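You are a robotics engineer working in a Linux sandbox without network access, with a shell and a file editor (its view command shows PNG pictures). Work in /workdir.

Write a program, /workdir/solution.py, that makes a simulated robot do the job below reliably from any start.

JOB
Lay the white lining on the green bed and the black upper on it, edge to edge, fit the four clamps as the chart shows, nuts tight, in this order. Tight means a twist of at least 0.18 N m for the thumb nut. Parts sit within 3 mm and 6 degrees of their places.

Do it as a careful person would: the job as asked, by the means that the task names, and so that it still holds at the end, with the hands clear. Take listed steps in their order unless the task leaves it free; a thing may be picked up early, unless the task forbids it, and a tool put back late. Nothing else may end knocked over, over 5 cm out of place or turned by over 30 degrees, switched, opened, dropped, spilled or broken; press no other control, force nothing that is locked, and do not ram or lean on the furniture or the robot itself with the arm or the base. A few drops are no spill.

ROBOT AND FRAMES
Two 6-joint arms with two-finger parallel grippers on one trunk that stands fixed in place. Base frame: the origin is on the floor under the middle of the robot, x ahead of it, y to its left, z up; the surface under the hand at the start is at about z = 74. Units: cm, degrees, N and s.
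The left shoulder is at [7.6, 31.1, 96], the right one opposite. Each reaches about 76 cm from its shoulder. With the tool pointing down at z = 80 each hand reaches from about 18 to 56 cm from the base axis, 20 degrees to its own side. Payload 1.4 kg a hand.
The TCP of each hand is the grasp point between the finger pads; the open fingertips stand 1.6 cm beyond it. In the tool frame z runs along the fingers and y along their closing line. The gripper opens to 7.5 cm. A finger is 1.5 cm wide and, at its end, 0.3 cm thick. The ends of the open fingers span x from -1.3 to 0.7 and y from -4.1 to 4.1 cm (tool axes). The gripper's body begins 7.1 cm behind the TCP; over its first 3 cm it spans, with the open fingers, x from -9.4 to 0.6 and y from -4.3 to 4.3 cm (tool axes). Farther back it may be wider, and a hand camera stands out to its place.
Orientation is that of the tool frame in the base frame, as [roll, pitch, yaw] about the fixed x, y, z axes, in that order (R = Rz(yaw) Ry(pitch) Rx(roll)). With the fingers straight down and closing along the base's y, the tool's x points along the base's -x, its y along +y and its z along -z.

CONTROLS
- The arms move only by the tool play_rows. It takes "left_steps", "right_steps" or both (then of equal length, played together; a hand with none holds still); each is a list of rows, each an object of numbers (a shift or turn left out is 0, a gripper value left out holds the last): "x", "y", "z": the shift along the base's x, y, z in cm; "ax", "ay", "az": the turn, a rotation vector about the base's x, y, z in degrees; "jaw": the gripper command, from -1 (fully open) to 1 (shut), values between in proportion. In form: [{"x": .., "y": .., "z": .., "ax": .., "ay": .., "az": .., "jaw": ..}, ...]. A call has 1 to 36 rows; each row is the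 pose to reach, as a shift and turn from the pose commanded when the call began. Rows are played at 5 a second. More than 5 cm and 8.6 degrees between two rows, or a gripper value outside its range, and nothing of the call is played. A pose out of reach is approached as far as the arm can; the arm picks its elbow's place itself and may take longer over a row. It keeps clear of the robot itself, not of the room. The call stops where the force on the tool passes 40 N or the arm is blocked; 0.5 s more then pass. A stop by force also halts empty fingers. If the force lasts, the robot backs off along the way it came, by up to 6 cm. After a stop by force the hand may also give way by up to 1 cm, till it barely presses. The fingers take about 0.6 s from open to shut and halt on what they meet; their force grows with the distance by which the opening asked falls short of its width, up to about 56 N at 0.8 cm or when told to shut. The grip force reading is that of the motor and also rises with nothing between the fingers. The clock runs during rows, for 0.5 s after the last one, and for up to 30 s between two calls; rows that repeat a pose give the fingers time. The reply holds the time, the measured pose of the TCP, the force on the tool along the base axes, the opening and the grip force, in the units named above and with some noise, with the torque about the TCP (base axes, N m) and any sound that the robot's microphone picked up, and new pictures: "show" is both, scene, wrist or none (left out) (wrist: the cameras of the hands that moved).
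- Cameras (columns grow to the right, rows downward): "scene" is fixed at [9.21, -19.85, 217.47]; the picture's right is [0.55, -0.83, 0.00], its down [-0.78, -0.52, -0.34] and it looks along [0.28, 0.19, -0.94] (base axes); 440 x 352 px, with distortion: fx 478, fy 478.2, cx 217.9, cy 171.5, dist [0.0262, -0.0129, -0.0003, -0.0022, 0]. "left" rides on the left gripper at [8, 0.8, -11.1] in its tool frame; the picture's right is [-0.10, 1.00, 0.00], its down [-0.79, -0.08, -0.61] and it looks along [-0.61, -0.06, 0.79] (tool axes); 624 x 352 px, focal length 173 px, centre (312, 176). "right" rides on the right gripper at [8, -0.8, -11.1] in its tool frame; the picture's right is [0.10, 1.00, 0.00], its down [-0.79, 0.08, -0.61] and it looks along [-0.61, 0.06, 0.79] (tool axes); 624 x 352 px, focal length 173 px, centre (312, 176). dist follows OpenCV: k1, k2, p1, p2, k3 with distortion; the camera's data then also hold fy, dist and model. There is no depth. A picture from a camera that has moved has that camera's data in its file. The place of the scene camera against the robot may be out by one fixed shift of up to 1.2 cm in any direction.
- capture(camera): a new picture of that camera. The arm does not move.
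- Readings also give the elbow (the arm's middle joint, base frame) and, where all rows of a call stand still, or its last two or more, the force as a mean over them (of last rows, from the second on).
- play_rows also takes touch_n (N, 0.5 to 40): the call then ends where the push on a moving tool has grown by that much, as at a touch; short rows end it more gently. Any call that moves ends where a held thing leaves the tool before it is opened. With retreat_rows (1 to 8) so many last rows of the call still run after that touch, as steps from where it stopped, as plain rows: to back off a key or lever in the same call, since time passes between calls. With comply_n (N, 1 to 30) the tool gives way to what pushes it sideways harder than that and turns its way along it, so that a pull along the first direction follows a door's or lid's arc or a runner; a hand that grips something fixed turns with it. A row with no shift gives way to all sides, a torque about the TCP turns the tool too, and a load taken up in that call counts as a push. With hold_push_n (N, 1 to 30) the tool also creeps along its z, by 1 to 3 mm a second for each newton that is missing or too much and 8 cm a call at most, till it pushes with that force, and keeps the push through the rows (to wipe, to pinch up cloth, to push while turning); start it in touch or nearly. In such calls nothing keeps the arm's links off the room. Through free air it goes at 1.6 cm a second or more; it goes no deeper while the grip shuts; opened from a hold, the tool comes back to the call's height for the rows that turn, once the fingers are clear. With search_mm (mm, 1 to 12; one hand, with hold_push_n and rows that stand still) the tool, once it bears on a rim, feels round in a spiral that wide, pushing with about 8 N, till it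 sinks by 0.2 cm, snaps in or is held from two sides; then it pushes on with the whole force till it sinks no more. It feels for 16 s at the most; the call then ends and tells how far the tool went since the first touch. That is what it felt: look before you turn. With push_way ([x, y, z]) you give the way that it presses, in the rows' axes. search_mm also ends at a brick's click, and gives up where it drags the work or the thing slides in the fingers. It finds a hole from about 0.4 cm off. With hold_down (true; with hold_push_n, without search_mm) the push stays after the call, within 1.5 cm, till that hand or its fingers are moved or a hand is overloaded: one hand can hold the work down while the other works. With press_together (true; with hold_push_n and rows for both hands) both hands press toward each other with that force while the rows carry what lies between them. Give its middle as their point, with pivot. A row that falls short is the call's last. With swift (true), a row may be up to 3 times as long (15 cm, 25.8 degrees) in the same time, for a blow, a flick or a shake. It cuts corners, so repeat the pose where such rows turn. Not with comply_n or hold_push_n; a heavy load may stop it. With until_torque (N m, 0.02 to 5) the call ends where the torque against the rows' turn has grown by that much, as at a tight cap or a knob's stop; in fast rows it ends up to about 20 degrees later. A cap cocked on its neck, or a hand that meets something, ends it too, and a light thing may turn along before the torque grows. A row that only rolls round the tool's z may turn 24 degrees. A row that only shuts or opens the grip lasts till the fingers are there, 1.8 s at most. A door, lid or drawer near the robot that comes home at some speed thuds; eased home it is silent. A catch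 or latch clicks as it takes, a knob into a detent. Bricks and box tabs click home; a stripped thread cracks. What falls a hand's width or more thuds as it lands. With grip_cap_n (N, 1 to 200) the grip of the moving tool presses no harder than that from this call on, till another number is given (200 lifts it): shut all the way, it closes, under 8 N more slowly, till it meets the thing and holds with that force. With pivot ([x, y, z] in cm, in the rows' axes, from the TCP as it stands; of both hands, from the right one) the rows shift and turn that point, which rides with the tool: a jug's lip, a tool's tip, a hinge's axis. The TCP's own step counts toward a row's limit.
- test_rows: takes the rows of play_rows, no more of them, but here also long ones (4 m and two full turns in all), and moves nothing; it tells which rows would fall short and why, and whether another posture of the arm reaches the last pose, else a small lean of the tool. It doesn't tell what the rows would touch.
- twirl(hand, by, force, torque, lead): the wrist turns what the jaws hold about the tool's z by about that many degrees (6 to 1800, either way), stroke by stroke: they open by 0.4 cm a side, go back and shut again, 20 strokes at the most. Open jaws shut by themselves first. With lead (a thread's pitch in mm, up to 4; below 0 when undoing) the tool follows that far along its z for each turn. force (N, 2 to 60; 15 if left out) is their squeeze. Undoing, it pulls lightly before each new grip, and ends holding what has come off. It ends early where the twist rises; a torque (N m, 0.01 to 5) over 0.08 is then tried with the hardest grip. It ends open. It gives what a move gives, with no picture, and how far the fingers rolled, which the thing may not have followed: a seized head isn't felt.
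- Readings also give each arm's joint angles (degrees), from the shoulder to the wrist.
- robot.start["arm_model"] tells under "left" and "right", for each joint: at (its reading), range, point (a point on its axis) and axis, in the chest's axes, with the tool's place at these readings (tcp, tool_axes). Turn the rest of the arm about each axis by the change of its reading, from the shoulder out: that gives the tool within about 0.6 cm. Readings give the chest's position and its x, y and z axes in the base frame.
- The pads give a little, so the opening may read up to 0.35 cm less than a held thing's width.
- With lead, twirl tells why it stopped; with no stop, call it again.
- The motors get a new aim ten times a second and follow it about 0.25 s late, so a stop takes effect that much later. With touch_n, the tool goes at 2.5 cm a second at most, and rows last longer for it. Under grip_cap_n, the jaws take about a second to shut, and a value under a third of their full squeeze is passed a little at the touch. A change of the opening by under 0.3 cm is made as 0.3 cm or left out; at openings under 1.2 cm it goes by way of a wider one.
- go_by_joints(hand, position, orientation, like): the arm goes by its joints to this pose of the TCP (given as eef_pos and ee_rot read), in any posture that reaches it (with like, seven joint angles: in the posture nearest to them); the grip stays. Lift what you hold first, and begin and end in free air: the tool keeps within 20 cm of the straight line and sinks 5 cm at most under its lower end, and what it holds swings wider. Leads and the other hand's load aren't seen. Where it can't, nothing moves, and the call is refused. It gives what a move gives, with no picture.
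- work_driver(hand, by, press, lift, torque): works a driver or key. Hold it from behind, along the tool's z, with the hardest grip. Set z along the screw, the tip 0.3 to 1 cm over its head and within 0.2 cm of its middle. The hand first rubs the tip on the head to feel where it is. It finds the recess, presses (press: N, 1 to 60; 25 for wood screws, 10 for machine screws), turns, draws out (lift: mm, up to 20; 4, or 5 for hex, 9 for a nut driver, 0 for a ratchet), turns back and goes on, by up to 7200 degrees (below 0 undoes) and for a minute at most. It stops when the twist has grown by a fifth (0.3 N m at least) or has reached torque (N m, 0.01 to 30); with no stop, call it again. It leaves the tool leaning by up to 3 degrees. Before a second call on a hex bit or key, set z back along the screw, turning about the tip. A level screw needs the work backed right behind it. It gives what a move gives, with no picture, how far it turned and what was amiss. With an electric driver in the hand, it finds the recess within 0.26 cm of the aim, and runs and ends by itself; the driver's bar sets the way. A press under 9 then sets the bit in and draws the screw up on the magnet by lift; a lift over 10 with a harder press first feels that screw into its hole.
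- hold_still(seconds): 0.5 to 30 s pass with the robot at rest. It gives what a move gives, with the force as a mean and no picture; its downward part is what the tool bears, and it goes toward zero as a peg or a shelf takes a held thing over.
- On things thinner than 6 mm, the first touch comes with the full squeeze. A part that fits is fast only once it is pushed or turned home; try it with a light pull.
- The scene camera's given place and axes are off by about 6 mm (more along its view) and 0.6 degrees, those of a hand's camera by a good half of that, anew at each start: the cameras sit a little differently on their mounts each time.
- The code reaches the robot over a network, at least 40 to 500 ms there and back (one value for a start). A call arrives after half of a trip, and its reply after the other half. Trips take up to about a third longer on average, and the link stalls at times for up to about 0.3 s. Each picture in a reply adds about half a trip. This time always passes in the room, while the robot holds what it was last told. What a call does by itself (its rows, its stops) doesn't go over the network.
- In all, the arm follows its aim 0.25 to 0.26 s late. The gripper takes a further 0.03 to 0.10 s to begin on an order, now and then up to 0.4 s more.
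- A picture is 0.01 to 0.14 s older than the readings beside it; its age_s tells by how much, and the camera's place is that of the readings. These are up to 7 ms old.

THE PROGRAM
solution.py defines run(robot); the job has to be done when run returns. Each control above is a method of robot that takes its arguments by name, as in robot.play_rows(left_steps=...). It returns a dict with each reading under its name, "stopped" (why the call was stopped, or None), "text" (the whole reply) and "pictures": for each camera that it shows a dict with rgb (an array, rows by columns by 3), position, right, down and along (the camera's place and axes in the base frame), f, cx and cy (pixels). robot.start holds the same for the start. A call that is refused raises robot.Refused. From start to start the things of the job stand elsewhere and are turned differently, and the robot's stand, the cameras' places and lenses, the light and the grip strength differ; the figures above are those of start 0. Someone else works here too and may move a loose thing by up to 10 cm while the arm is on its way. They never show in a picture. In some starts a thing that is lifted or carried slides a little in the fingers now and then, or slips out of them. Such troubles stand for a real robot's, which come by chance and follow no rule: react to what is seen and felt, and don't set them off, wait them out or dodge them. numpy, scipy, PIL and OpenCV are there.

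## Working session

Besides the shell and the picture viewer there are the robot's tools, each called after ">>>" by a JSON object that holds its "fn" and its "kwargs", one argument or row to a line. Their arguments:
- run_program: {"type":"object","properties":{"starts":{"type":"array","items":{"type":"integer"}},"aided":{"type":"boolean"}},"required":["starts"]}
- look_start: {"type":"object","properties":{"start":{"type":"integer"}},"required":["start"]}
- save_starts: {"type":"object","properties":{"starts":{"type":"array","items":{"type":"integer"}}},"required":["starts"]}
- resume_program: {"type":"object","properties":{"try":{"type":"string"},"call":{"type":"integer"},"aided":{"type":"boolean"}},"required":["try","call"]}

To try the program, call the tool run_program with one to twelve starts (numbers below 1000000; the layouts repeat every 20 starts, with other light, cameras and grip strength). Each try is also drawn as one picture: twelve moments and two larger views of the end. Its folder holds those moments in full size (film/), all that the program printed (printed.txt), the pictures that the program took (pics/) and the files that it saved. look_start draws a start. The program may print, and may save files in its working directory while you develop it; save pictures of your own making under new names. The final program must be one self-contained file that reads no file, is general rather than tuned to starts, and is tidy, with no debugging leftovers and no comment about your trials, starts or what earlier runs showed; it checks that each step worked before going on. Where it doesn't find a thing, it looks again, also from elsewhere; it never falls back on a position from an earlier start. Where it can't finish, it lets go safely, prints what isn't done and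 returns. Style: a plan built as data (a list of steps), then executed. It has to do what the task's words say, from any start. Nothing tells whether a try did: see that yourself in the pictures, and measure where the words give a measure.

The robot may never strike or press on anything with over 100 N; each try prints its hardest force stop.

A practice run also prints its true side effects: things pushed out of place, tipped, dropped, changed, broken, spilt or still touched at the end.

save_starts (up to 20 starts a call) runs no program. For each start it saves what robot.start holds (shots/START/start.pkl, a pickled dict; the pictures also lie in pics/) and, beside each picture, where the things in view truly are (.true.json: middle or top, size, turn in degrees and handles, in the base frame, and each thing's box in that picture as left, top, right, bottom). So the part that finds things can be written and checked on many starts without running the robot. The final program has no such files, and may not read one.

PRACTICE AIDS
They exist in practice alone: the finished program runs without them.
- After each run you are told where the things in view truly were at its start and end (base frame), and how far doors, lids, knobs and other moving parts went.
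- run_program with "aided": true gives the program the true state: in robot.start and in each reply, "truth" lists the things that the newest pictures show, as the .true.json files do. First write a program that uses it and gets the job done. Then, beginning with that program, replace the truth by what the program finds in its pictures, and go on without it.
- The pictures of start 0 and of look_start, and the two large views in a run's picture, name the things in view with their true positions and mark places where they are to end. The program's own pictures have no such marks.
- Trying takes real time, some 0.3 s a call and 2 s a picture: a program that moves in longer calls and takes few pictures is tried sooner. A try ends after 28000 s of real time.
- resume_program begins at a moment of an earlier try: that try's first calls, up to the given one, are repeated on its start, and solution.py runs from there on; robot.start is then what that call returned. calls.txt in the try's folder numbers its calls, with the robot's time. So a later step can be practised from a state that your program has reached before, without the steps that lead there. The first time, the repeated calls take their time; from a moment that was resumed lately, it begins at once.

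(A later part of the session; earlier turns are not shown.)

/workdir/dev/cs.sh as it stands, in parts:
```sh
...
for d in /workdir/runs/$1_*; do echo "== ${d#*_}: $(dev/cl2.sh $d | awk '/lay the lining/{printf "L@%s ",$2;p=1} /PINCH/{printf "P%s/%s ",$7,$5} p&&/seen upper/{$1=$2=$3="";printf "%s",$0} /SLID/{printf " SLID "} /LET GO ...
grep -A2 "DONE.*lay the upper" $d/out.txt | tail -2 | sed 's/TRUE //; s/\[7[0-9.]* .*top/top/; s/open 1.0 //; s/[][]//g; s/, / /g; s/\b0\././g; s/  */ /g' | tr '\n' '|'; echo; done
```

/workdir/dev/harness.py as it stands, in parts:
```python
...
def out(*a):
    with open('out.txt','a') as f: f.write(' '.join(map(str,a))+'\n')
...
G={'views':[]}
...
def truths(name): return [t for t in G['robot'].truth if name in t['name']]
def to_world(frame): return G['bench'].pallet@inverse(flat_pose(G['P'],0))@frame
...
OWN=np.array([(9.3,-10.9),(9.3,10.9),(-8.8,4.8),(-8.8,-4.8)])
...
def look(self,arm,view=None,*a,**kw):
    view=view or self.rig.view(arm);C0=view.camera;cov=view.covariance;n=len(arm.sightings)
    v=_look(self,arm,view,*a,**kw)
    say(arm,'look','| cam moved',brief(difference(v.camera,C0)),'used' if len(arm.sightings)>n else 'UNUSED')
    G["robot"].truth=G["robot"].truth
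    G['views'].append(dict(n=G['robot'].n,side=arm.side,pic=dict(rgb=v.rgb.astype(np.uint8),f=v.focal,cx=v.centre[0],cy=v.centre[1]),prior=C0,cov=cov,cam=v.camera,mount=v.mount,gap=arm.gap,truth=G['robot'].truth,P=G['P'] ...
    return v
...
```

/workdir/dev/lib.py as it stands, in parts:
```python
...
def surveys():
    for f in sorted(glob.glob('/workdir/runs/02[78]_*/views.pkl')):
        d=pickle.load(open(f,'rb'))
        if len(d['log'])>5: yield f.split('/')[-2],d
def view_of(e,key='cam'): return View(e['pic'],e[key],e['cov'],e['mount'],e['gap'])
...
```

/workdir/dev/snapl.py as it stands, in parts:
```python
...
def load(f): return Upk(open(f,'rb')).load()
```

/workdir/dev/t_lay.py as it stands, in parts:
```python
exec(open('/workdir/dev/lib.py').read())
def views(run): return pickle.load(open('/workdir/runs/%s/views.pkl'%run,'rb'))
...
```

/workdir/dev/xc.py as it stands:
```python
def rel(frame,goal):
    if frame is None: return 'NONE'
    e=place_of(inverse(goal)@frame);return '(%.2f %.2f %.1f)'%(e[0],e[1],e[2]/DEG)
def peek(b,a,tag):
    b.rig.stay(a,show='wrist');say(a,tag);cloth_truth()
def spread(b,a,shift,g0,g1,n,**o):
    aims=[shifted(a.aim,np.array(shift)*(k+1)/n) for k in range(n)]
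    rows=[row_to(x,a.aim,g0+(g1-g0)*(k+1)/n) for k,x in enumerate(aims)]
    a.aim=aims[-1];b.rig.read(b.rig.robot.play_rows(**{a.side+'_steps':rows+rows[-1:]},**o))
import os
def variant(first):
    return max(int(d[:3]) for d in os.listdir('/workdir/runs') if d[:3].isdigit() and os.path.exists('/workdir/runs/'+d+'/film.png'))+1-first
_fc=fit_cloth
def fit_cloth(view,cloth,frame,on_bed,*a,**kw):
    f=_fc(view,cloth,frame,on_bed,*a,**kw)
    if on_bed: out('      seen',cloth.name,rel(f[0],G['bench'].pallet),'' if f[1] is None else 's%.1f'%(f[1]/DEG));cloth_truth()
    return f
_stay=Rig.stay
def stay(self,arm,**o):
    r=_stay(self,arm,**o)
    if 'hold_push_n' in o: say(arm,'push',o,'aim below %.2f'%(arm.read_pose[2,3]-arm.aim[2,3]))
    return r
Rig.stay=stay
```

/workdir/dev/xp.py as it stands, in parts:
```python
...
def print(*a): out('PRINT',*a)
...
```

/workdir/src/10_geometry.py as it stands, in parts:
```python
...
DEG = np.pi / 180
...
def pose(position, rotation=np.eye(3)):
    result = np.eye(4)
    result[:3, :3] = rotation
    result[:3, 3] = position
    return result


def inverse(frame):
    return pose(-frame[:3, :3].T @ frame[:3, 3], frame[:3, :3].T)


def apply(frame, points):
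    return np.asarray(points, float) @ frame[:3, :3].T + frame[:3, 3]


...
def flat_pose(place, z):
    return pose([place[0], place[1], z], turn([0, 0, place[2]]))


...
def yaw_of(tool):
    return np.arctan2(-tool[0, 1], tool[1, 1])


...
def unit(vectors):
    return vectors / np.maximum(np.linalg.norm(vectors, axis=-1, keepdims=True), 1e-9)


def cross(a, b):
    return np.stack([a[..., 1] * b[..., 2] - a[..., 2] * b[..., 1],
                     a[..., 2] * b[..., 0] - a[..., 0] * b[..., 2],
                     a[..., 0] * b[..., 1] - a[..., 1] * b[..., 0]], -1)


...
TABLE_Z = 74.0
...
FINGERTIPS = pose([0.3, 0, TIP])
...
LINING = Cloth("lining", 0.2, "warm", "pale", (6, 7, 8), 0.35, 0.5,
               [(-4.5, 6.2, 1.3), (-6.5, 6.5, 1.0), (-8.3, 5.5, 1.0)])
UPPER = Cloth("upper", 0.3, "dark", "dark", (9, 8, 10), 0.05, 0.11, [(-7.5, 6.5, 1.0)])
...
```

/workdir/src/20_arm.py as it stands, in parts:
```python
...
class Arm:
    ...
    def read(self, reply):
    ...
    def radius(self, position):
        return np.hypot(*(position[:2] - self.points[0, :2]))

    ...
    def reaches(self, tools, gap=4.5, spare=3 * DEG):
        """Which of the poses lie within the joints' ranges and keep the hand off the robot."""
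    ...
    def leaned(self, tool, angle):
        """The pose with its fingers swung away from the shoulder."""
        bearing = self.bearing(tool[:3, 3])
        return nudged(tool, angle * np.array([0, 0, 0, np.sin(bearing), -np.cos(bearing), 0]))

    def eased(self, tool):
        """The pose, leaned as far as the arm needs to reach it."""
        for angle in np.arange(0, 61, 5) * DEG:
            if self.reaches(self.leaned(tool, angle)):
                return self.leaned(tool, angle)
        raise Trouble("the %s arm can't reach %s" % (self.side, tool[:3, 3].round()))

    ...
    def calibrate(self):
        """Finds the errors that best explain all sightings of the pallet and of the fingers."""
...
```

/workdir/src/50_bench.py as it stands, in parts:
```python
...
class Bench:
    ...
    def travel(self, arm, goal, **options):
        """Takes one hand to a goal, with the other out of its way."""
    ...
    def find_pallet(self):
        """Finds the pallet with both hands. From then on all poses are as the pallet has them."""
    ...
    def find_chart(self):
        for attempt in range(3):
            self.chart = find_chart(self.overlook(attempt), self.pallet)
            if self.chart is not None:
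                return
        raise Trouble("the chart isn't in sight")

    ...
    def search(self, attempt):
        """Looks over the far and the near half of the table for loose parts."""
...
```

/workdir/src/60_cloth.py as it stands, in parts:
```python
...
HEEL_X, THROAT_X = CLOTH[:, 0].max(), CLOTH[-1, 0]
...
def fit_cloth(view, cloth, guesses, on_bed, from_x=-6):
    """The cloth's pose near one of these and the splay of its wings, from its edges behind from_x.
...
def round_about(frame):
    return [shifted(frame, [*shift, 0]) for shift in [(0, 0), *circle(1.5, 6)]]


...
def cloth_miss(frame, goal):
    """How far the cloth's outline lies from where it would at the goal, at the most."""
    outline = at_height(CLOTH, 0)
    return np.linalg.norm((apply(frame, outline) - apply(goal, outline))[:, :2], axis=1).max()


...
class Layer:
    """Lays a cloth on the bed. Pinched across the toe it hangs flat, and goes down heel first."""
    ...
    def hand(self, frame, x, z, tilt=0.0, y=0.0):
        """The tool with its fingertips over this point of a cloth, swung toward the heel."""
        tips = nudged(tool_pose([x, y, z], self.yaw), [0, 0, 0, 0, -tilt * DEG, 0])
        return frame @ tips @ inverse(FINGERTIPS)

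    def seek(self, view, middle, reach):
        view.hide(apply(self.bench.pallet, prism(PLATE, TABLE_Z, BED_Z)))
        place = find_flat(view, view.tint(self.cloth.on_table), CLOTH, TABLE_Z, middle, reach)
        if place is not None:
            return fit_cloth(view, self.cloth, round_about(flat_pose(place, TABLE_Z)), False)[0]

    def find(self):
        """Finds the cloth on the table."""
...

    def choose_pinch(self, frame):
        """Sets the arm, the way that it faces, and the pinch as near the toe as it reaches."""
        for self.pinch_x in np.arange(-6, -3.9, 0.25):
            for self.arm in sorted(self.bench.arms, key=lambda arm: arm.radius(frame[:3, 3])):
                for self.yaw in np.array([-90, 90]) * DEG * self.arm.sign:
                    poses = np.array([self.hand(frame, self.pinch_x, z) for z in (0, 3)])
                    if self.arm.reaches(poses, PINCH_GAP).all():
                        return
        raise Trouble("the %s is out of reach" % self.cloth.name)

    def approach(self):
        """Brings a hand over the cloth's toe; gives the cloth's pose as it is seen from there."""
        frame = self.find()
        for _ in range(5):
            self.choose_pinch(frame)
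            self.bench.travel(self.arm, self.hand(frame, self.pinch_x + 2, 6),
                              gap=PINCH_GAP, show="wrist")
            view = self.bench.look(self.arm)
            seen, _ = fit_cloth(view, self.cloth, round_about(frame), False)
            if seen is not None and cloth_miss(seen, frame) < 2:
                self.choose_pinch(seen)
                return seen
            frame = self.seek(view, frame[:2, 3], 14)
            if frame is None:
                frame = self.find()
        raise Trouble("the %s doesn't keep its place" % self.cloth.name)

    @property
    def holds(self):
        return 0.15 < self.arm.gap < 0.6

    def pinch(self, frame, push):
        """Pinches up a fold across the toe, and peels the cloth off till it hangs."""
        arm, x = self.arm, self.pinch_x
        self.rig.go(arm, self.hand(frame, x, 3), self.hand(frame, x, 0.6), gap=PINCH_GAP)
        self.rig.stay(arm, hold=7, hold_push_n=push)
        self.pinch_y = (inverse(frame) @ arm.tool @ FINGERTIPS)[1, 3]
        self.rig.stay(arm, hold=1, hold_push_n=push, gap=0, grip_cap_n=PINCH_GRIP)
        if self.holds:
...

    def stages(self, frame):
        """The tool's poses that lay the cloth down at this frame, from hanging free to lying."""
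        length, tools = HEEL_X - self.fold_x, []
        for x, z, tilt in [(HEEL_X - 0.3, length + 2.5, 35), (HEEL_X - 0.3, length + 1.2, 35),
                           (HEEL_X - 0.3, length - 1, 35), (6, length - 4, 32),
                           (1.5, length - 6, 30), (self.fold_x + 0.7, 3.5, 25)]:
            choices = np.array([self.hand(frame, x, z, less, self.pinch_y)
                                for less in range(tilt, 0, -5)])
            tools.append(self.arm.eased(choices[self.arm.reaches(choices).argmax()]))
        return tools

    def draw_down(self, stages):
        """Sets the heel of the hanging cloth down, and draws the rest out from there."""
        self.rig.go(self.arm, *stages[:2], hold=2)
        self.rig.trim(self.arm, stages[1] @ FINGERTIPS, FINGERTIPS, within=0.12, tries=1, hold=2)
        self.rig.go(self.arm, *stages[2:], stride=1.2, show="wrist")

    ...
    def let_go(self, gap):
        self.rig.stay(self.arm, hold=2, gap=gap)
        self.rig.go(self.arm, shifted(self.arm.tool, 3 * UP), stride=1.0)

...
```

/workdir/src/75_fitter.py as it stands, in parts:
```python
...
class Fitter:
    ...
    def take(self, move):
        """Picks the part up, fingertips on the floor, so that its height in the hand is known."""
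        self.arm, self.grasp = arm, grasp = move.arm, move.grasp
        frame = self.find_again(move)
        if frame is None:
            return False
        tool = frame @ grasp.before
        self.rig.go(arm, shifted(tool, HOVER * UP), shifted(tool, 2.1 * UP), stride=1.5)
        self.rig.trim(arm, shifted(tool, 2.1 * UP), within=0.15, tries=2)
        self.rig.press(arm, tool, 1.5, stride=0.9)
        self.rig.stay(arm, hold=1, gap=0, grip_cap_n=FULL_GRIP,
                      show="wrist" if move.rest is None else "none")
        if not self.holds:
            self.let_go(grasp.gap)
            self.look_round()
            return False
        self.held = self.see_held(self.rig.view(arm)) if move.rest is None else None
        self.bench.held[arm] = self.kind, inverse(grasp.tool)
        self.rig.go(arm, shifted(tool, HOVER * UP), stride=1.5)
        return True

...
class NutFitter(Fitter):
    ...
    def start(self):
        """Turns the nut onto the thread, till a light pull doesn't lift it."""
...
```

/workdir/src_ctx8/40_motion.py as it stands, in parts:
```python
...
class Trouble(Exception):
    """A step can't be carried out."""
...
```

View /tmp/m.png

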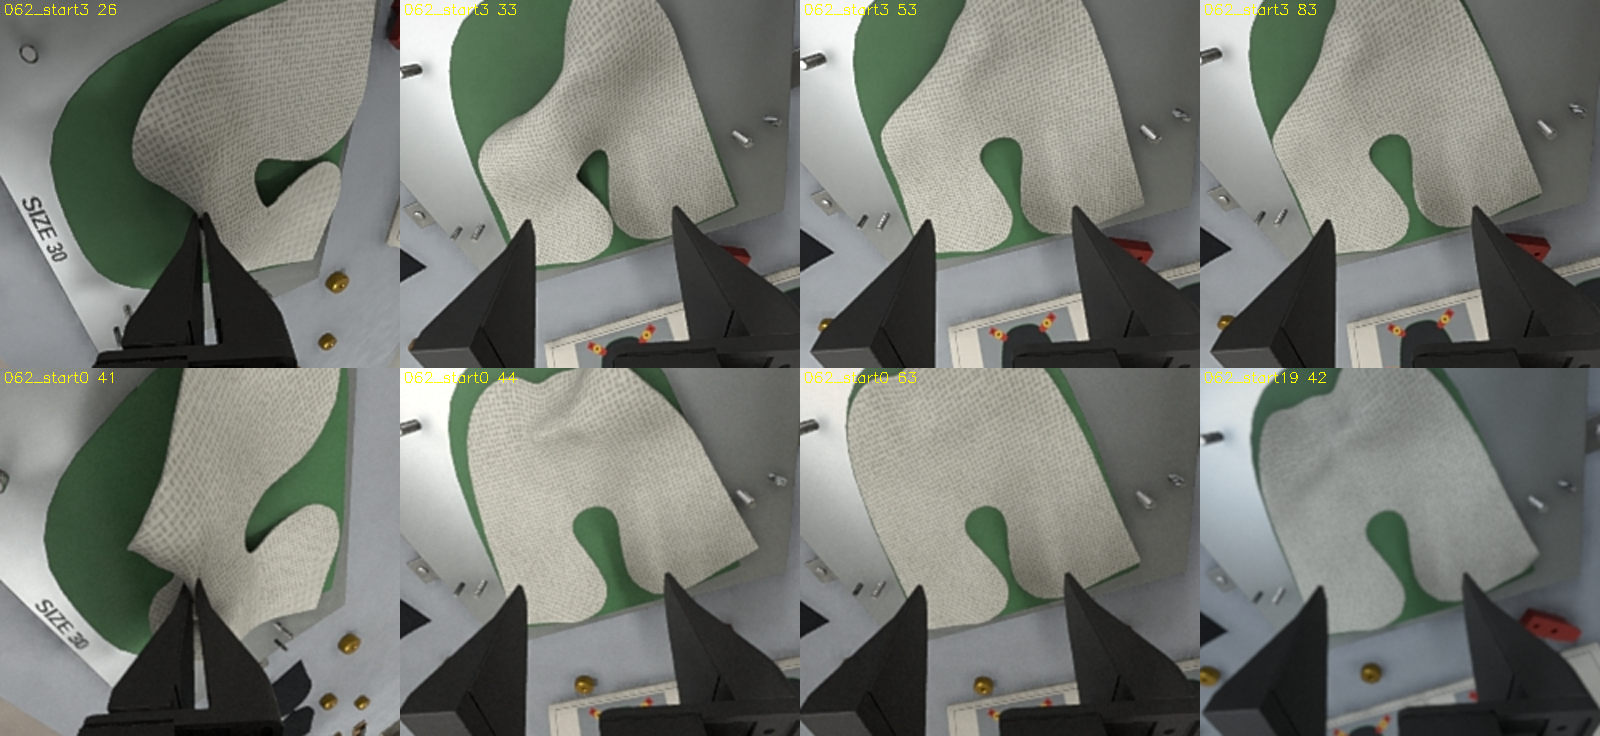

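```bash
cd /workdir; grep -m3 " push " runs/062_start0/out.txt | cut -c1-250; cat > dev/t_twist.py <<'E'
exec(open('/workdir/dev/lib.py').read())
import re
num=lambda s:np.array([float(x) for x in re.findall(r'-?\d+\.?\d*',s)])
for d in sorted(sum((glob.glob(f'/workdir/runs/{r}_*') for r in sys.argv[1:]),[])):
    V=pickle.load(open(d+'/views.pkl','rb'));L=open(d+'/out.txt').read().split('\n')
    for i,l in enumerate(L):
        if ' push ' in l and 'grip_cap' in l:
            l0=[x for x in L[:i] if ' push ' in x][-1]
            n=int(l.split()[0]);side=l.split()[4];cloth=LINING if side=='l' else UPPER
            v=[v for v in V if v['n']<n and 'held' not in v][-1];view=view_of(v)
            res=[]
            for x in (l0,l):
                m=re.search(r'push . \[(.*?)\] yaw (\S+) tilt \[(.*?)\] F \[(.*?)\]',x);p,yaw,tilt,F=num(m[1]),float(m[2]),num(m[3])*DEG,num(m[4])
                z=np.r_[tilt,-np.sqrt(1-tilt@tilt)];y=np.array([-np.sin(yaw*DEG),np.cos(yaw*DEG),0]);y=unit(y-z*(y@z));T=v['pallet']@pose(p,np.column_stack([np.cross(y,z),y,z]))
                res.append((T@FINGERTIPS,F))
            f=fit_cloth(view,cloth,[flat_pose([*(res[0][0][:2,3]+[6,0]),a*DEG],74) for a in (-15,-7,0,7,15)],False)[0]
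            if f is None: continue
            nxt=[x for x in L[i:i+12] if 'seen' in x or 'push' in x][1:2]
            q=[inverse(f)@T for T,_ in res]
            print(d[-11:].replace('start',''),side,'tips',q[0][:2,3],'->',q[1][:2,3],'yaw %.1f>%.1f'%tuple(abs(yaw_of(t))/DEG-90 for t in q),'tilt',(q[1][:2,2]/DEG).round(0),'Fz %.0f'%res[0][1][2],re.search(r'gap (\S+)',l)[1],nxt[0].split('seen')[1][7:] if nxt and 'seen' in nxt[0] else '-')
E
python3 dev/t_twist.py 060 062 | sort -k2,2 -s
```

```text
21 t67 w84 push l [-9.36 31.35 75.7 ] yaw -89.7 tilt [-0.17  0.05] F [-1.07  0.54  8.69] M [-0.05 -0.05 -0.07] gap 4.01 0.1 {'hold': 7, 'hold_push_n': 6} aim below 1.29
22 t71 w94 push l [-9.01 31.36 75.74] yaw -90.0 tilt [0.8  1.21] F [-2.7   0.41 10.75] M [-0.11 -0.05 -0.06] gap 0.26 23.5 {'hold': 1, 'hold_push_n': 6, 'gap': 0, 'grip_cap_n': 20} aim below 1.29
126 t221 w431 push r [ -9.37 -31.26  75.78] yaw 89.6 tilt [-0.17 -0.09] F [-2.17 -0.24 10.28] M [0.12 0.05 0.03] gap 4.01 0.0 {'hold': 7, 'hold_push_n': 9} aim below 1.71
/060_0 l tips [-6.1  -0.16] -> [-5.88  0.06] yaw 0.7>0.5 tilt [1. 1.] Fz 8 0.26  (0.64 0.78 10.6) s-0.0
060_13 l tips [-6.    0.06] -> [-5.72  0.51] yaw -0.1>-0.4 tilt [1. 1.] Fz 9 0.27  (-0.38 0.12 8.7) s0.8
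060_13 l tips [-6.01  0.06] -> [-5.7   0.14] yaw -0.1>0.0 tilt [1. 1.] Fz 10 0.27  (0.49 -0.44 -5.7) s0.8
060_19 l tips [-6.07  0.06] -> [-5.98  0.52] yaw 0.1>-0.0 tilt [0. 1.] Fz 9 0.26  (0.58 -0.85 -9.9) s-0.0
/060_2 l tips [-6.02  0.13] -> [-5.85  0.17] yaw -0.2>-0.5 tilt [1. 1.] Fz 8 0.84 -
/060_2 l tips [-5.93  0.02] -> [-5.81 -0.01] yaw -0.2>-0.0 tilt [1. 0.] Fz 8 0.28  (0.46 -0.55 -7.1) s0.8
/060_4 l tips [-6.27 -0.24] -> [-6.23 -0.11] yaw -0.2>-0.4 tilt [0. 0.] Fz 9 0.27  (0.69 -0.63 -8.2) s0.4
/060_5 l tips [-6.15  0.13] -> [-6.05  0.22] yaw -0.1>-0.2 tilt [0. 1.] Fz 9 0.27  (0.36 -0.55 -9.2) s0.4
/062_0 l tips [-6.1   0.09] -> [-5.72  0.13] yaw -0.3>-0.0 tilt [1. 1.] Fz 9 0.26  (0.20 0.34 13.3) s0.8
062_13 l tips [-6.04  0.19] -> [-5.97  0.63] yaw -0.2>-0.4 tilt [0. 2.] Fz 9 0.27  (0.27 -0.65 -8.8) s0.8
062_19 l tips [-6.06  0.08] -> [-5.91  0.49] yaw -0.0>-0.1 tilt [0. 1.] Fz 9 0.29  (0.12 -1.61 -17.7) s1.6
/062_2 l tips [-6.11  0.16] -> [-6.17  0.1 ] yaw -0.4>-0.3 tilt [0. 1.] Fz 7 0.28  (0.52 -0.57 -4.8) s0.4
/062_3 l tips [-6.1  -0.08] -> [-5.74  0.25] yaw 0.0>0.0 tilt [1. 1.] Fz 8 0.24  (1.09 -0.41 -0.4) s-0.8
/062_9 l tips [-6.06 -0.19] -> [-5.99  0.12] yaw 0.3>-0.2 tilt [0. 1.] Fz 9 0.25  (0.48 -1.05 -9.1) s-0.0
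/060_0 r tips [-6.04 -0.03] -> [-5.66 -0.33] yaw 0.2>-0.1 tilt [ 1. -1.] Fz 10 0.31 (0.48 1.35 11.1) s3.6
/060_0 r tips [-5.99  0.05] -> [-5.56 -0.44] yaw 0.3>0.2 tilt [ 1. -1.] Fz 10 0.38 (0.84 0.09 4.0) s0.8
060_13 r tips [-6.19 -0.13] -> [-6.08 -0.39] yaw -0.3>-0.7 tilt [ 0. -1.] Fz 12 0.37 (1.04 0.06 -0.0) s0.4
060_19 r tips [-6.16  0.11] -> [-6.17 -0.26] yaw -0.1>-0.3 tilt [ 0. -1.] Fz 11 0.38 (1.02 1.22 11.4) s0.8
060_19 r tips [-6.03  0.22] -> [-5.73 -0.21] yaw 0.1>-0.1 tilt [ 1. -2.] Fz 12 0.41 (0.90 0.53 4.3) s0.8
/060_4 r tips [-6.03  0.  ] -> [-5.88 -0.52] yaw 0.2>-0.1 tilt [ 0. -2.] Fz 13 0.38 (0.95 0.35 4.5) s-0.0
/060_5 r tips [-6.13 -0.15] -> [-6.01 -0.59] yaw 0.3>0.1 tilt [ 0. -1.] Fz 13 0.4 (1.04 -0.31 -0.7) s0.8
/062_0 r tips [-6.08 -0.08] -> [-5.71 -0.23] yaw -0.3>-0.2 tilt [ 1. -1.] Fz 10 0.36 (0.45 1.40 11.8) s3.6
/062_0 r tips [-6.02  0.01] -> [-5.6  -0.41] yaw -0.3>-0.3 tilt [ 1. -1.] Fz 10 0.38 (0.98 0.13 4.6) s0.8
062_13 r tips [-6.05 -0.14] -> [-5.72 -0.37] yaw 0.0>-0.2 tilt [ 1. -1.] Fz 12 0.31 NONE 
062_19 r tips [-6.05  0.22] -> [-5.86 -0.26] yaw 0.2>-0.1 tilt [ 0. -2.] Fz 12 0.38 (0.64 1.67 8.6) s3.6
/062_2 r tips [-6.06  0.02] -> [-5.51 -0.55] yaw 0.1>0.1 tilt [ 1. -2.] Fz 10 0.34 (0.40 2.21 14.5) s3.6
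/062_2 r tips [-5.87  0.03] -> [-5.7   0.11] yaw -0.2>-0.4 tilt [1. 0.] Fz 8 0.39 -
/062_3 r tips [-5.79 -0.1 ] -> [-5.58 -0.29] yaw -0.2>-0.7 tilt [ 1. -1.] Fz 11 0.0 -
/062_3 r tips [-5.98 -0.09] -> [-5.62 -0.35] yaw -0.3>-0.6 tilt [ 1. -1.] Fz 10 0.0 -
/062_3 r tips [-6.07 -0.17] -> [-6.   -0.45] yaw -0.3>-0.9 tilt [ 0. -1.] Fz 12 0.37 (1.04 -0.33 -0.5) s0.4
/062_9 r tips [-5.9  -0.19] -> [-5.39 -0.32] yaw -0.5>-0.3 tilt [ 1. -1.] Fz 12 0.05 -
/062_9 r tips [-6.19  0.07] -> [-5.97 -0.14] yaw 0.0>-0.2 tilt [ 0. -1.] Fz 11 0.36 (1.03 0.46 2.8) s-0.0
```

```bash
cd /workdir; ls -t dev | head -12; cat dev/x21.py; for d in runs/059_*; do grep -h "^P " $d/out.txt | head -1 | cut -c1-200; done; head -30 runs/059_start0/out.txt 2>/dev/null | tail -5 | cut -c1-200
```

```text
t_twist.py
vw.py
xp.py
x20.py
x22.py
cs.sh
t_lay2.py
xc.py
t_near.py
x21.py
t_lay.py
cl2.sh
def corners(name):
    return np.array(truths(name)[0]['own_corners'])
def tframe(name):
    f=true_place(name);f[2,3]=TABLE_Z;return f
COMBOS=[dict(x=-6,gap=4,push=9,pitch=0),dict(x=-6,gap=5,push=6,pitch=0),dict(x=-6,gap=5,push=9,pitch=0),dict(x=-6,gap=4,push=7,pitch=-14),
        dict(x=-6,gap=5,push=7,pitch=-14),dict(x=-5.2,gap=5.5,push=7,pitch=0),dict(x=-5.2,gap=4,push=8,pitch=0),dict(x=-5.2,gap=6.5,push=7,pitch=-14)]
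def experiment(b,st):
    global PINCH_GAP
    b.find_pallet();b.find_chart();b.calibrate('right')
    rng=np.random.default_rng(int(abs(G['robot'].start['right_eef_pos'][0])*1000))
    for k in rng.permutation(len(COMBOS))[:6]:
        c=COMBOS[k];PINCH_GAP=c['gap']
        L=Layer(b,UPPER)
        def hand(frame,x,z,tilt=0.0,y=0.0,twist=0.0):
            tips=nudged(tool_pose([x,y,z],L.yaw,c['pitch']*DEG),[0,0,0,0,-tilt*DEG,0])
            return frame@nudged(tips,[0,0,0,0,0,twist])@inverse(FINGERTIPS)
        L.hand=hand
        try:
            f=L.approach();a=L.arm;L.pinch_x=x=max(L.pinch_x,c['x'])
            t0=tframe('upper');top0=truths('upper')[0]['top_z']
            b.rig.go(a,L.hand(f,x,3),L.hand(f,x,0.6),gap=PINCH_GAP)
            b.rig.stay(a,hold=7,hold_push_n=c['push'])
            Q=inverse(f)@a.tool@FINGERTIPS;L.pinch_y=Q[1,3]
            s='T %d %s top0 %.1f r %.0f at %s yaw %.1f tilt %s'%(k,list(c.values()),top0,a.radius(a.tool[:3,3]),Q[:3,3],yaw_of(Q)/DEG,(Q[:2,2]/DEG).round(1))
            b.rig.stay(a,hold=1,hold_push_n=c['push'],gap=0,grip_cap_n=PINCH_GRIP,show='wrist');b.look(a)
            d=apply(inverse(t0),apply(to_world(np.eye(4)),corners('upper')))[:,:2]-OWN
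            s+=' gap %.2f %.0f | heel %s yaw %.1f toe %s'%(a.gap,a.grip,d[:2].mean(0),(d[0,0]-d[1,0])/21.8/DEG,d[2:].mean(0))
            if not L.holds:
                out(s,'FAIL');b.rig.relax(a);L.let_go(PINCH_GAP);continue
            b.rig.go(a,L.hand(f,x,2),L.hand(f,x+1,4,5),stride=1.5)
            b.rig.go(a,L.hand(f,x+5,10,20),L.drawn(f,np.zeros(3),0))
            stages=[L.drawn(f,np.zeros(3),i) for i in range(1,6)]
            b.rig.go(a,stages[0],hold=2)
            b.rig.go(a,*stages[1:],stride=1.2,show='wrist');b.look(a)
            d=apply(inverse(t0),apply(to_world(np.eye(4)),corners('upper')))[:,:2]-OWN
            out(s,'| LAID %s yaw %.1f splay %.1f gap %.2f'%(d[:2].mean(0),(d[0,0]-d[1,0])/21.8/DEG,d[1,1]-d[0,1],a.gap),'n',G['robot'].n)
            L.let_go(1.5)
        except Trouble as t: out('T',k,'trouble',t);b.rig.stay(L.arm,gap=4)
31 t85 w188 look l [-12.82  19.7   96.07] yaw 1.8 tilt [ 0.17 -0.24] F [-3.9  2.6 -2.5] M [-0.03 -0.04 -0.06] gap 7.49 0.1 | cam moved [ 0.02 -0.01  0.  ] [-0. -0. -0.] used
31 t85 w188 look r [-11.49 -18.28  95.93] yaw 1.5 tilt [ 0.17 -0.43] F [-6.  -4.3 -3.7] M [ 0.06 -0.11  0.07] gap 7.49 0.0 | cam moved [0.01 0.03 0.04] [ 0.2 -0.2  0. ] used
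33 t92 w198 look r [ -7.07 -31.22  81.63] yaw 95.4 tilt [-0.28  0.13] F [0.2 1.5 1.9] M [-0.06  0.07 -0.04] gap 3.89 0.1 | cam moved [-0.1   0.06  0.04] [ 0.1 -0.1  0.1] used
35 t96 w206 push r [ -8.94 -31.46  75.81] yaw 94.8 tilt [-0.02 -0.46] F [-2.58  0.26 10.72] M [ 0.2   0.14 -0.02] gap 3.89 0.1 {'hold': 7, 'hold_push_n': 9} aim below 1.79
36 t99 w220 push r [ -8.51 -31.76  75.81] yaw 94.6 tilt [ 0.95 -1.62] F [-2.97  0.42 12.48] M [ 0.11  0.13 -0.01] gap 0.36 24.3 {'hold': 1, 'hold_push_n': 9, 'gap': 0, 'grip_cap_n': 20, 'show': 'wrist
```

```bash
cd /workdir; for d in runs/059_*; do grep -h "^T " $d/out.txt | head -1 | sed 's/at \[.*gap \(.*\) | heel/gap \1 | heel/; s/  */ /g' | cut -c1-170; done;  grep -h "^T [036] " runs/059_*/out.txt | sed 's/at \[[^|]*gap/gap/; s/  */ /g; s/toe.*LAID//; s/ n [0-9]*$//' | sort -k2,2 -s | cut -c1-130 | grep -v "T 3"
```

```text
T 5 [-5.2, 5.5, 7, 0] top0 74.3 r 27 gap 1.15 19 | heel [-1.4 0.15] yaw 1.6 toe [1.1 0.35] FAIL
T 4 [-6, 5, 7, -14] top0 74.3 r 20 gap 0.87 19 | heel [-1.15 -0.7 ] yaw 3.4 toe [ 0.95 -1.1 ] | LAID [-0.15 2.85] yaw 16.0 splay -0.3 gap 0.39 n 19
T 7 [-5.2, 6.5, 7, -14] top0 74.3 r 18 gap 1.25 16 | heel [-2.05 -0.6 ] yaw 5.0 toe [ 1.4 -0.95] FAIL
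T 2 [-6, 5, 9, 0] top0 74.3 r 22 gap 1.29 16 | heel [-1.3 -1.05] yaw -2.1 toe [ 0.5 -0.2] FAIL
T 2 trouble the right arm can't reach [ 28. -32. 79.]
T 0 [-6, 4, 9, 0] top0 74.3 r 17 gap 0.38 21 | heel [-1.15 -0.45] yaw -0.3 toe [ 0.05 -0.2 ] | LAID [ 1.05 -0.35] yaw -2.4 splay 0.5 gap 0.35 n 19
T 0 [-6, 4, 9, 0] top0 74.3 r 30 gap 0.98 20 | heel [-0.5 0.05] yaw 2.6 toe [ 0.75 -0.45] | LAID [ 0.6 -0.3] yaw -1.1 splay 0.2 gap 0.00 n 19
T 6 [-5.2, 4, 8, 0] top0 74.3 r 29 gap 0.37 22 | heel [-1.1 0.15] yaw 2.1 toe [ 0.55 -0.15] | LAID [0.05 0.15] yaw 1.3 splay 0.3 gap 0.36 n 19
T 3 trouble the right arm can't reach [ 26. -43. 79.]
T 0 trouble the right arm can't reach [ 23. -32. 79.]
T 1 [-6, 5, 6, 0] top0 74.3 r 21 gap 0.39 17 | heel [-1.1 -0.85] yaw -2.6 toe [0.45 0.1 ] | LAID [ 1. -0.15] yaw -0.5 splay 0.7 gap 0.39 n 19
T 1 [-6, 5, 6, 0] top0 74.3 r 23 gap 0.67 18 | heel [-0.9 -1.15] yaw -3.2 toe [ 0.6 -0.15] | LAID [ 0.8 -1.55] yaw -6.3 splay 0.1 gap 0.38 n 19
T 0 [-6, 4, 9, 0] top0 75.0 r 27 gap 0.36 24 | heel [-0.67 -0.3 ] yaw 1.0  [0.96 1.62] yaw 3.3 splay -2.0 gap 0.36
T 0 [-6, 4, 9, 0] top0 74.7 r 17 gap 0.38 24 | heel [-1.25 -0.22] yaw 0.2  [0.58 0.66] yaw 3.3 splay 0.5 gap 0.35
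T 0 [-6, 4, 9, 0] top0 75.1 r 30 gap 0.37 23 | heel [-0.76 -0.03] yaw 0.8  [1.07 0.34] yaw -1.1 splay -0.7 gap 0.37
T 0 trouble the right arm can't reach [ 59. -25. 83.]
T 0 [-6, 4, 9, 0] top0 74.3 r 17 gap 0.38 21 | heel [-1.15 -0.45] yaw -0.3  [ 1.05 -0.35] yaw -2.4 splay 0.5 gap 0.35
T 0 [-6, 4, 9, 0] top0 74.3 r 30 gap 0.98 20 | heel [-0.5 0.05] yaw 2.6  [ 0.6 -0.3] yaw -1.1 splay 0.2 gap 0.00
T 0 [-6, 4, 9, 0] top0 75.2 r 31 gap 0.37 21 | heel [-0.67 -0.11] yaw 0.5  [0.43 0.73] yaw 2.8 splay 0.2 gap 0.36
T 0 trouble the right arm can't reach [ 55. -39. 80.]
T 0 trouble the right arm can't reach [ 23. -32. 79.]
T 0 [-6, 4, 9, 0] top0 75.2 r 29 gap 0.39 23 | heel [-0.55 -0.25] yaw 0.2  [0.57 1.31] yaw 4.1 splay 0.4 gap 0.36
T 0 [-6, 4, 9, 0] top0 75.0 r 29 gap 0.38 23 | heel [-0.58 -0.19] yaw 0.3  [0.76 1.32] yaw 4.6 splay 0.5 gap 0.38
T 6 [-5.2, 4, 8, 0] top0 76.1 r 28 gap 0.39 24 | heel [-0.22 -0.78] yaw 1.6  [ 1.34 -1.33] yaw -2.4 splay -2.5 gap 0.36
T 6 [-5.2, 4, 8, 0] top0 75.1 r 24 gap 0.41 18 | heel [-0.92 -0.51] yaw -0.4  [ 0.51 -1.7 ] yaw -6.5 splay -1.3 gap 0.38
T 6 [-5.2, 4, 8, 0] top0 74.9 r 30 gap 0.37 20 | heel [-0.97 0.12] yaw 2.2  [ 0.14 -0.87] yaw -3.2 splay 0.5 gap 0.37
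T 6 trouble the right arm can't reach [ 58. -26. 83.]
T 6 [-5.2, 4, 8, 0] top0 74.8 r 20 gap 0.38 22 | heel [-1.08 -0.14] yaw 0.9  [0.09 0.38] yaw 2.1 splay 0.7 gap 0.38
T 6 [-5.2, 4, 8, 0] top0 75.1 r 35 gap 0.39 24 | heel [-0.86 -0.71] yaw -1.5  [ 0.08 -0.75] yaw -2.9 splay 0.7 gap 0.39
T 6 [-5.2, 4, 8, 0] top0 74.3 r 29 gap 0.37 22 | heel [-1.1 0.15] yaw 2.1  [0.05 0.15] yaw 1.3 splay 0.3 gap 0.36
T 6 trouble the right arm can't reach [ 55. -39. 80.]
T 6 [-5.2, 4, 8, 0] top0 75.0 r 26 gap 0.39 24 | heel [-1.15 0.21] yaw 2.9  [-0.52 0.63] yaw 4.4 splay 1.6 gap 0.39
```

```bash
cd /workdir; cp -r src src_ctx9; python3 - <<'E'
p='src/60_cloth.py';s=open(p).read()
a=s.index('    def choose_pinch(');b=s.index('    @property\n    def holds(')
s=s[:a]+'''    def choose_pinch(self, frame):
        """Sets the arm, the way that it faces, and the pinch as near the toe as it reaches.

        If no pinch can take the cloth to the bed, one will do that takes it to a handier place.
        """
        self.pinch_y = 0
        arms = sorted(self.bench.arms, key=lambda arm: arm.radius(frame[:3, 3]))
        for to_bed, self.pinch_x, self.arm, way in itertools.product(
                (True, False), np.arange(-6, -3.9, 0.25), arms, (-1, 1)):
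            self.yaw = way * self.arm.sign * 90 * DEG
            poses = np.array([self.hand(frame, self.pinch_x, z) for z in (0, 3)])
            if (self.arm.reaches(poses, PINCH_GAP).all() and self.stages(frame)
                    and self.stages(self.goal if to_bed else self.rest)):
                return self.arm, self.yaw
        raise Trouble("the %s is out of reach" % self.cloth.name)

    def approach(self):
        """Brings a hand over the cloth's toe; gives the cloth's pose as it is seen from there."""
        frame = self.find()
        for _ in range(6):
            choice = self.choose_pinch(frame)
            self.bench.travel(self.arm, self.arm.eased(self.hand(frame, self.pinch_x + 2, 6)),
                              gap=PINCH_GAP, show="wrist")
            view = self.bench.look(self.arm)
            seen, _ = fit_cloth(view, self.cloth, round_about(frame), False)
            if seen is None:
                seen = self.seek(view, frame[:2, 3], 14)
            elif cloth_miss(seen, frame) < 2 and self.choose_pinch(seen) == choice:
                return seen
            frame = self.find() if seen is None else seen
        raise Trouble("the %s doesn't keep its place" % self.cloth.name)

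    @property
    def rest(self):
        """Where the cloth is put to be pinched anew: beside the pallet, on this arm's side."""
        return self.bench.pallet @ pose([-3.5, self.arm.sign * 30.5, TABLE_Z])

'''+s[b:]
a=s.index('    def stages(');b=s.index('    def draw_down(')
s=s[:a]+'''    def stages(self, frame):
        """The tool's poses that lay the cloth down at this frame; None if they are out of reach."""
        length, tools = HEEL_X - self.fold_x, []
        for x, z, tilt in [(HEEL_X - 0.3, length + 2.5, 35), (HEEL_X - 0.3, length + 1.2, 35),
                           (HEEL_X - 0.3, length - 1, 35), (6, length - 4, 32),
                           (1.5, length - 6, 30), (self.fold_x + 0.7, 3.5, 25)]:
            choices = [self.hand(frame, x, z, less, self.pinch_y) for less in range(tilt, 0, -5)]
            choices += [self.arm.leaned(choices[0], lean * DEG) for lean in range(5, 31, 5)]
            good = self.arm.reaches(np.array(choices), 0)
            if not good.any():
                return None
            tools.append(choices[good.argmax()])
        return tools

'''+s[b:]
open(p,'w').write(s)
p='src/10_geometry.py';s=open(p).read()
s=s.replace('import re\n','import itertools\nimport re\n');open(p,'w').write(s)
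E
cat > dev/x23.py <<'E'
def corners(name):
    return np.array(truths(name)[0]['own_corners'])
def dev(name,f):
    return apply(inverse(f),apply(to_world(np.eye(4)),corners(name)))[:,:2]-OWN
def fmt(name,f):
    d=dev(name,f);m=(d[0,0]-d[1,0])/21.8
    r=d-np.column_stack([-(OWN[:,1])*m,(OWN[:,0]-9.3)*m])-d[:2].mean(0)
    return 'y%.1f yaw %.0f spl %.1f toe %s top %.1f'%(d[:2,1].mean(),m/DEG,d[1,1]-d[0,1],' '.join('%.1f'%v for v in r[2:].ravel()),truths(name)[0]['top_z']-74)
SETS={'lining':[dict(x=-6,gap=4,push=9),dict(x=-6.5,gap=3,push=7),dict(x=-6,gap=4,push=12),dict(x=-6,gap=4,push=6),dict(x=-6.5,gap=3,push=10)],
      'upper':[dict(x=-6,gap=4,push=12),dict(x=-6.4,gap=3.2,push=12),dict(x=-6,gap=4,push=15)]}
RELEASES=['usual','high','wide']
def experiment(b,st):
    global PINCH_GAP
    b.find_pallet();b.find_chart()
    rng=np.random.default_rng(int(abs(G['robot'].start['right_eef_pos'][0])*1000))
    r0=rng.integers(3)
    for cloth,side in ((LINING,'left'),(UPPER,'right')):
      b.calibrate(side);name=cloth.name
      for k,c in enumerate(SETS[name]):
        PINCH_GAP=c['gap'];L=Layer(b,cloth)
        try:
            f=L.approach();a=L.arm;top0=truths(name)[0]['top_z']-74
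            if L.pinch_x==-6 and a.reaches(np.array([L.hand(f,c['x'],z) for z in (0,3)]),PINCH_GAP).all(): L.pinch_x=c['x']
            s='T %s %d %s x%.1f top0 %.1f '%(name[0],k,list(c.values())[1:],L.pinch_x,top0)
            if not L.pinch(f,c['push']): out(s,'FAIL',a.gap);continue
            s+='g%.2f/%.0f '%(a.gap,a.grip)
            rel_=RELEASES[(k+r0)%3] if cloth is LINING else 'usual'
            stages=L.stages(L.rest)
            if rel_=='high': stages[-1]=L.hand(L.rest,L.fold_x+2.4,6.3,25,L.pinch_y)
            L.draw_down(stages);b.look(a)
            s+='HELD '+fmt(name,L.rest)
            if rel_=='usual': L.let_go(1.5)
            else: L.let_go(5)
            b.rig.stay(a,show='wrist');b.look(a)
            out(s,'|',rel_,fmt(name,L.rest),'n',G['robot'].n)
        except Trouble as t: out('T',name[0],k,'trouble',t);b.rig.stay(L.arm,gap=4)
E
python3 build.py 99 dev/harness.py dev/xc.py dev/x23.py; python3 -c "import solution"; grep -n "\.stages(" src/60_cloth.py; grep -c "NOT AS PLANNED" runs/062_*/out.txt
```

```text
108:            if (self.arm.reaches(poses, PINCH_GAP).all() and self.stages(frame)
109:                    and self.stages(self.goal if to_bed else self.rest)):
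151:        self.rig.go(arm, self.hand(frame, x + 5, 10, 20), self.stages(frame)[0])
199:            stages = self.stages(aim)
211:        self.draw_down(self.stages(origin @ pose([-1, 0, 0])))
runs/062_start0/out.txt:0
runs/062_start13/out.txt:0
runs/062_start19/out.txt:0
runs/062_start2/out.txt:0
runs/062_start3/out.txt:0
runs/062_start9/out.txt:0
```

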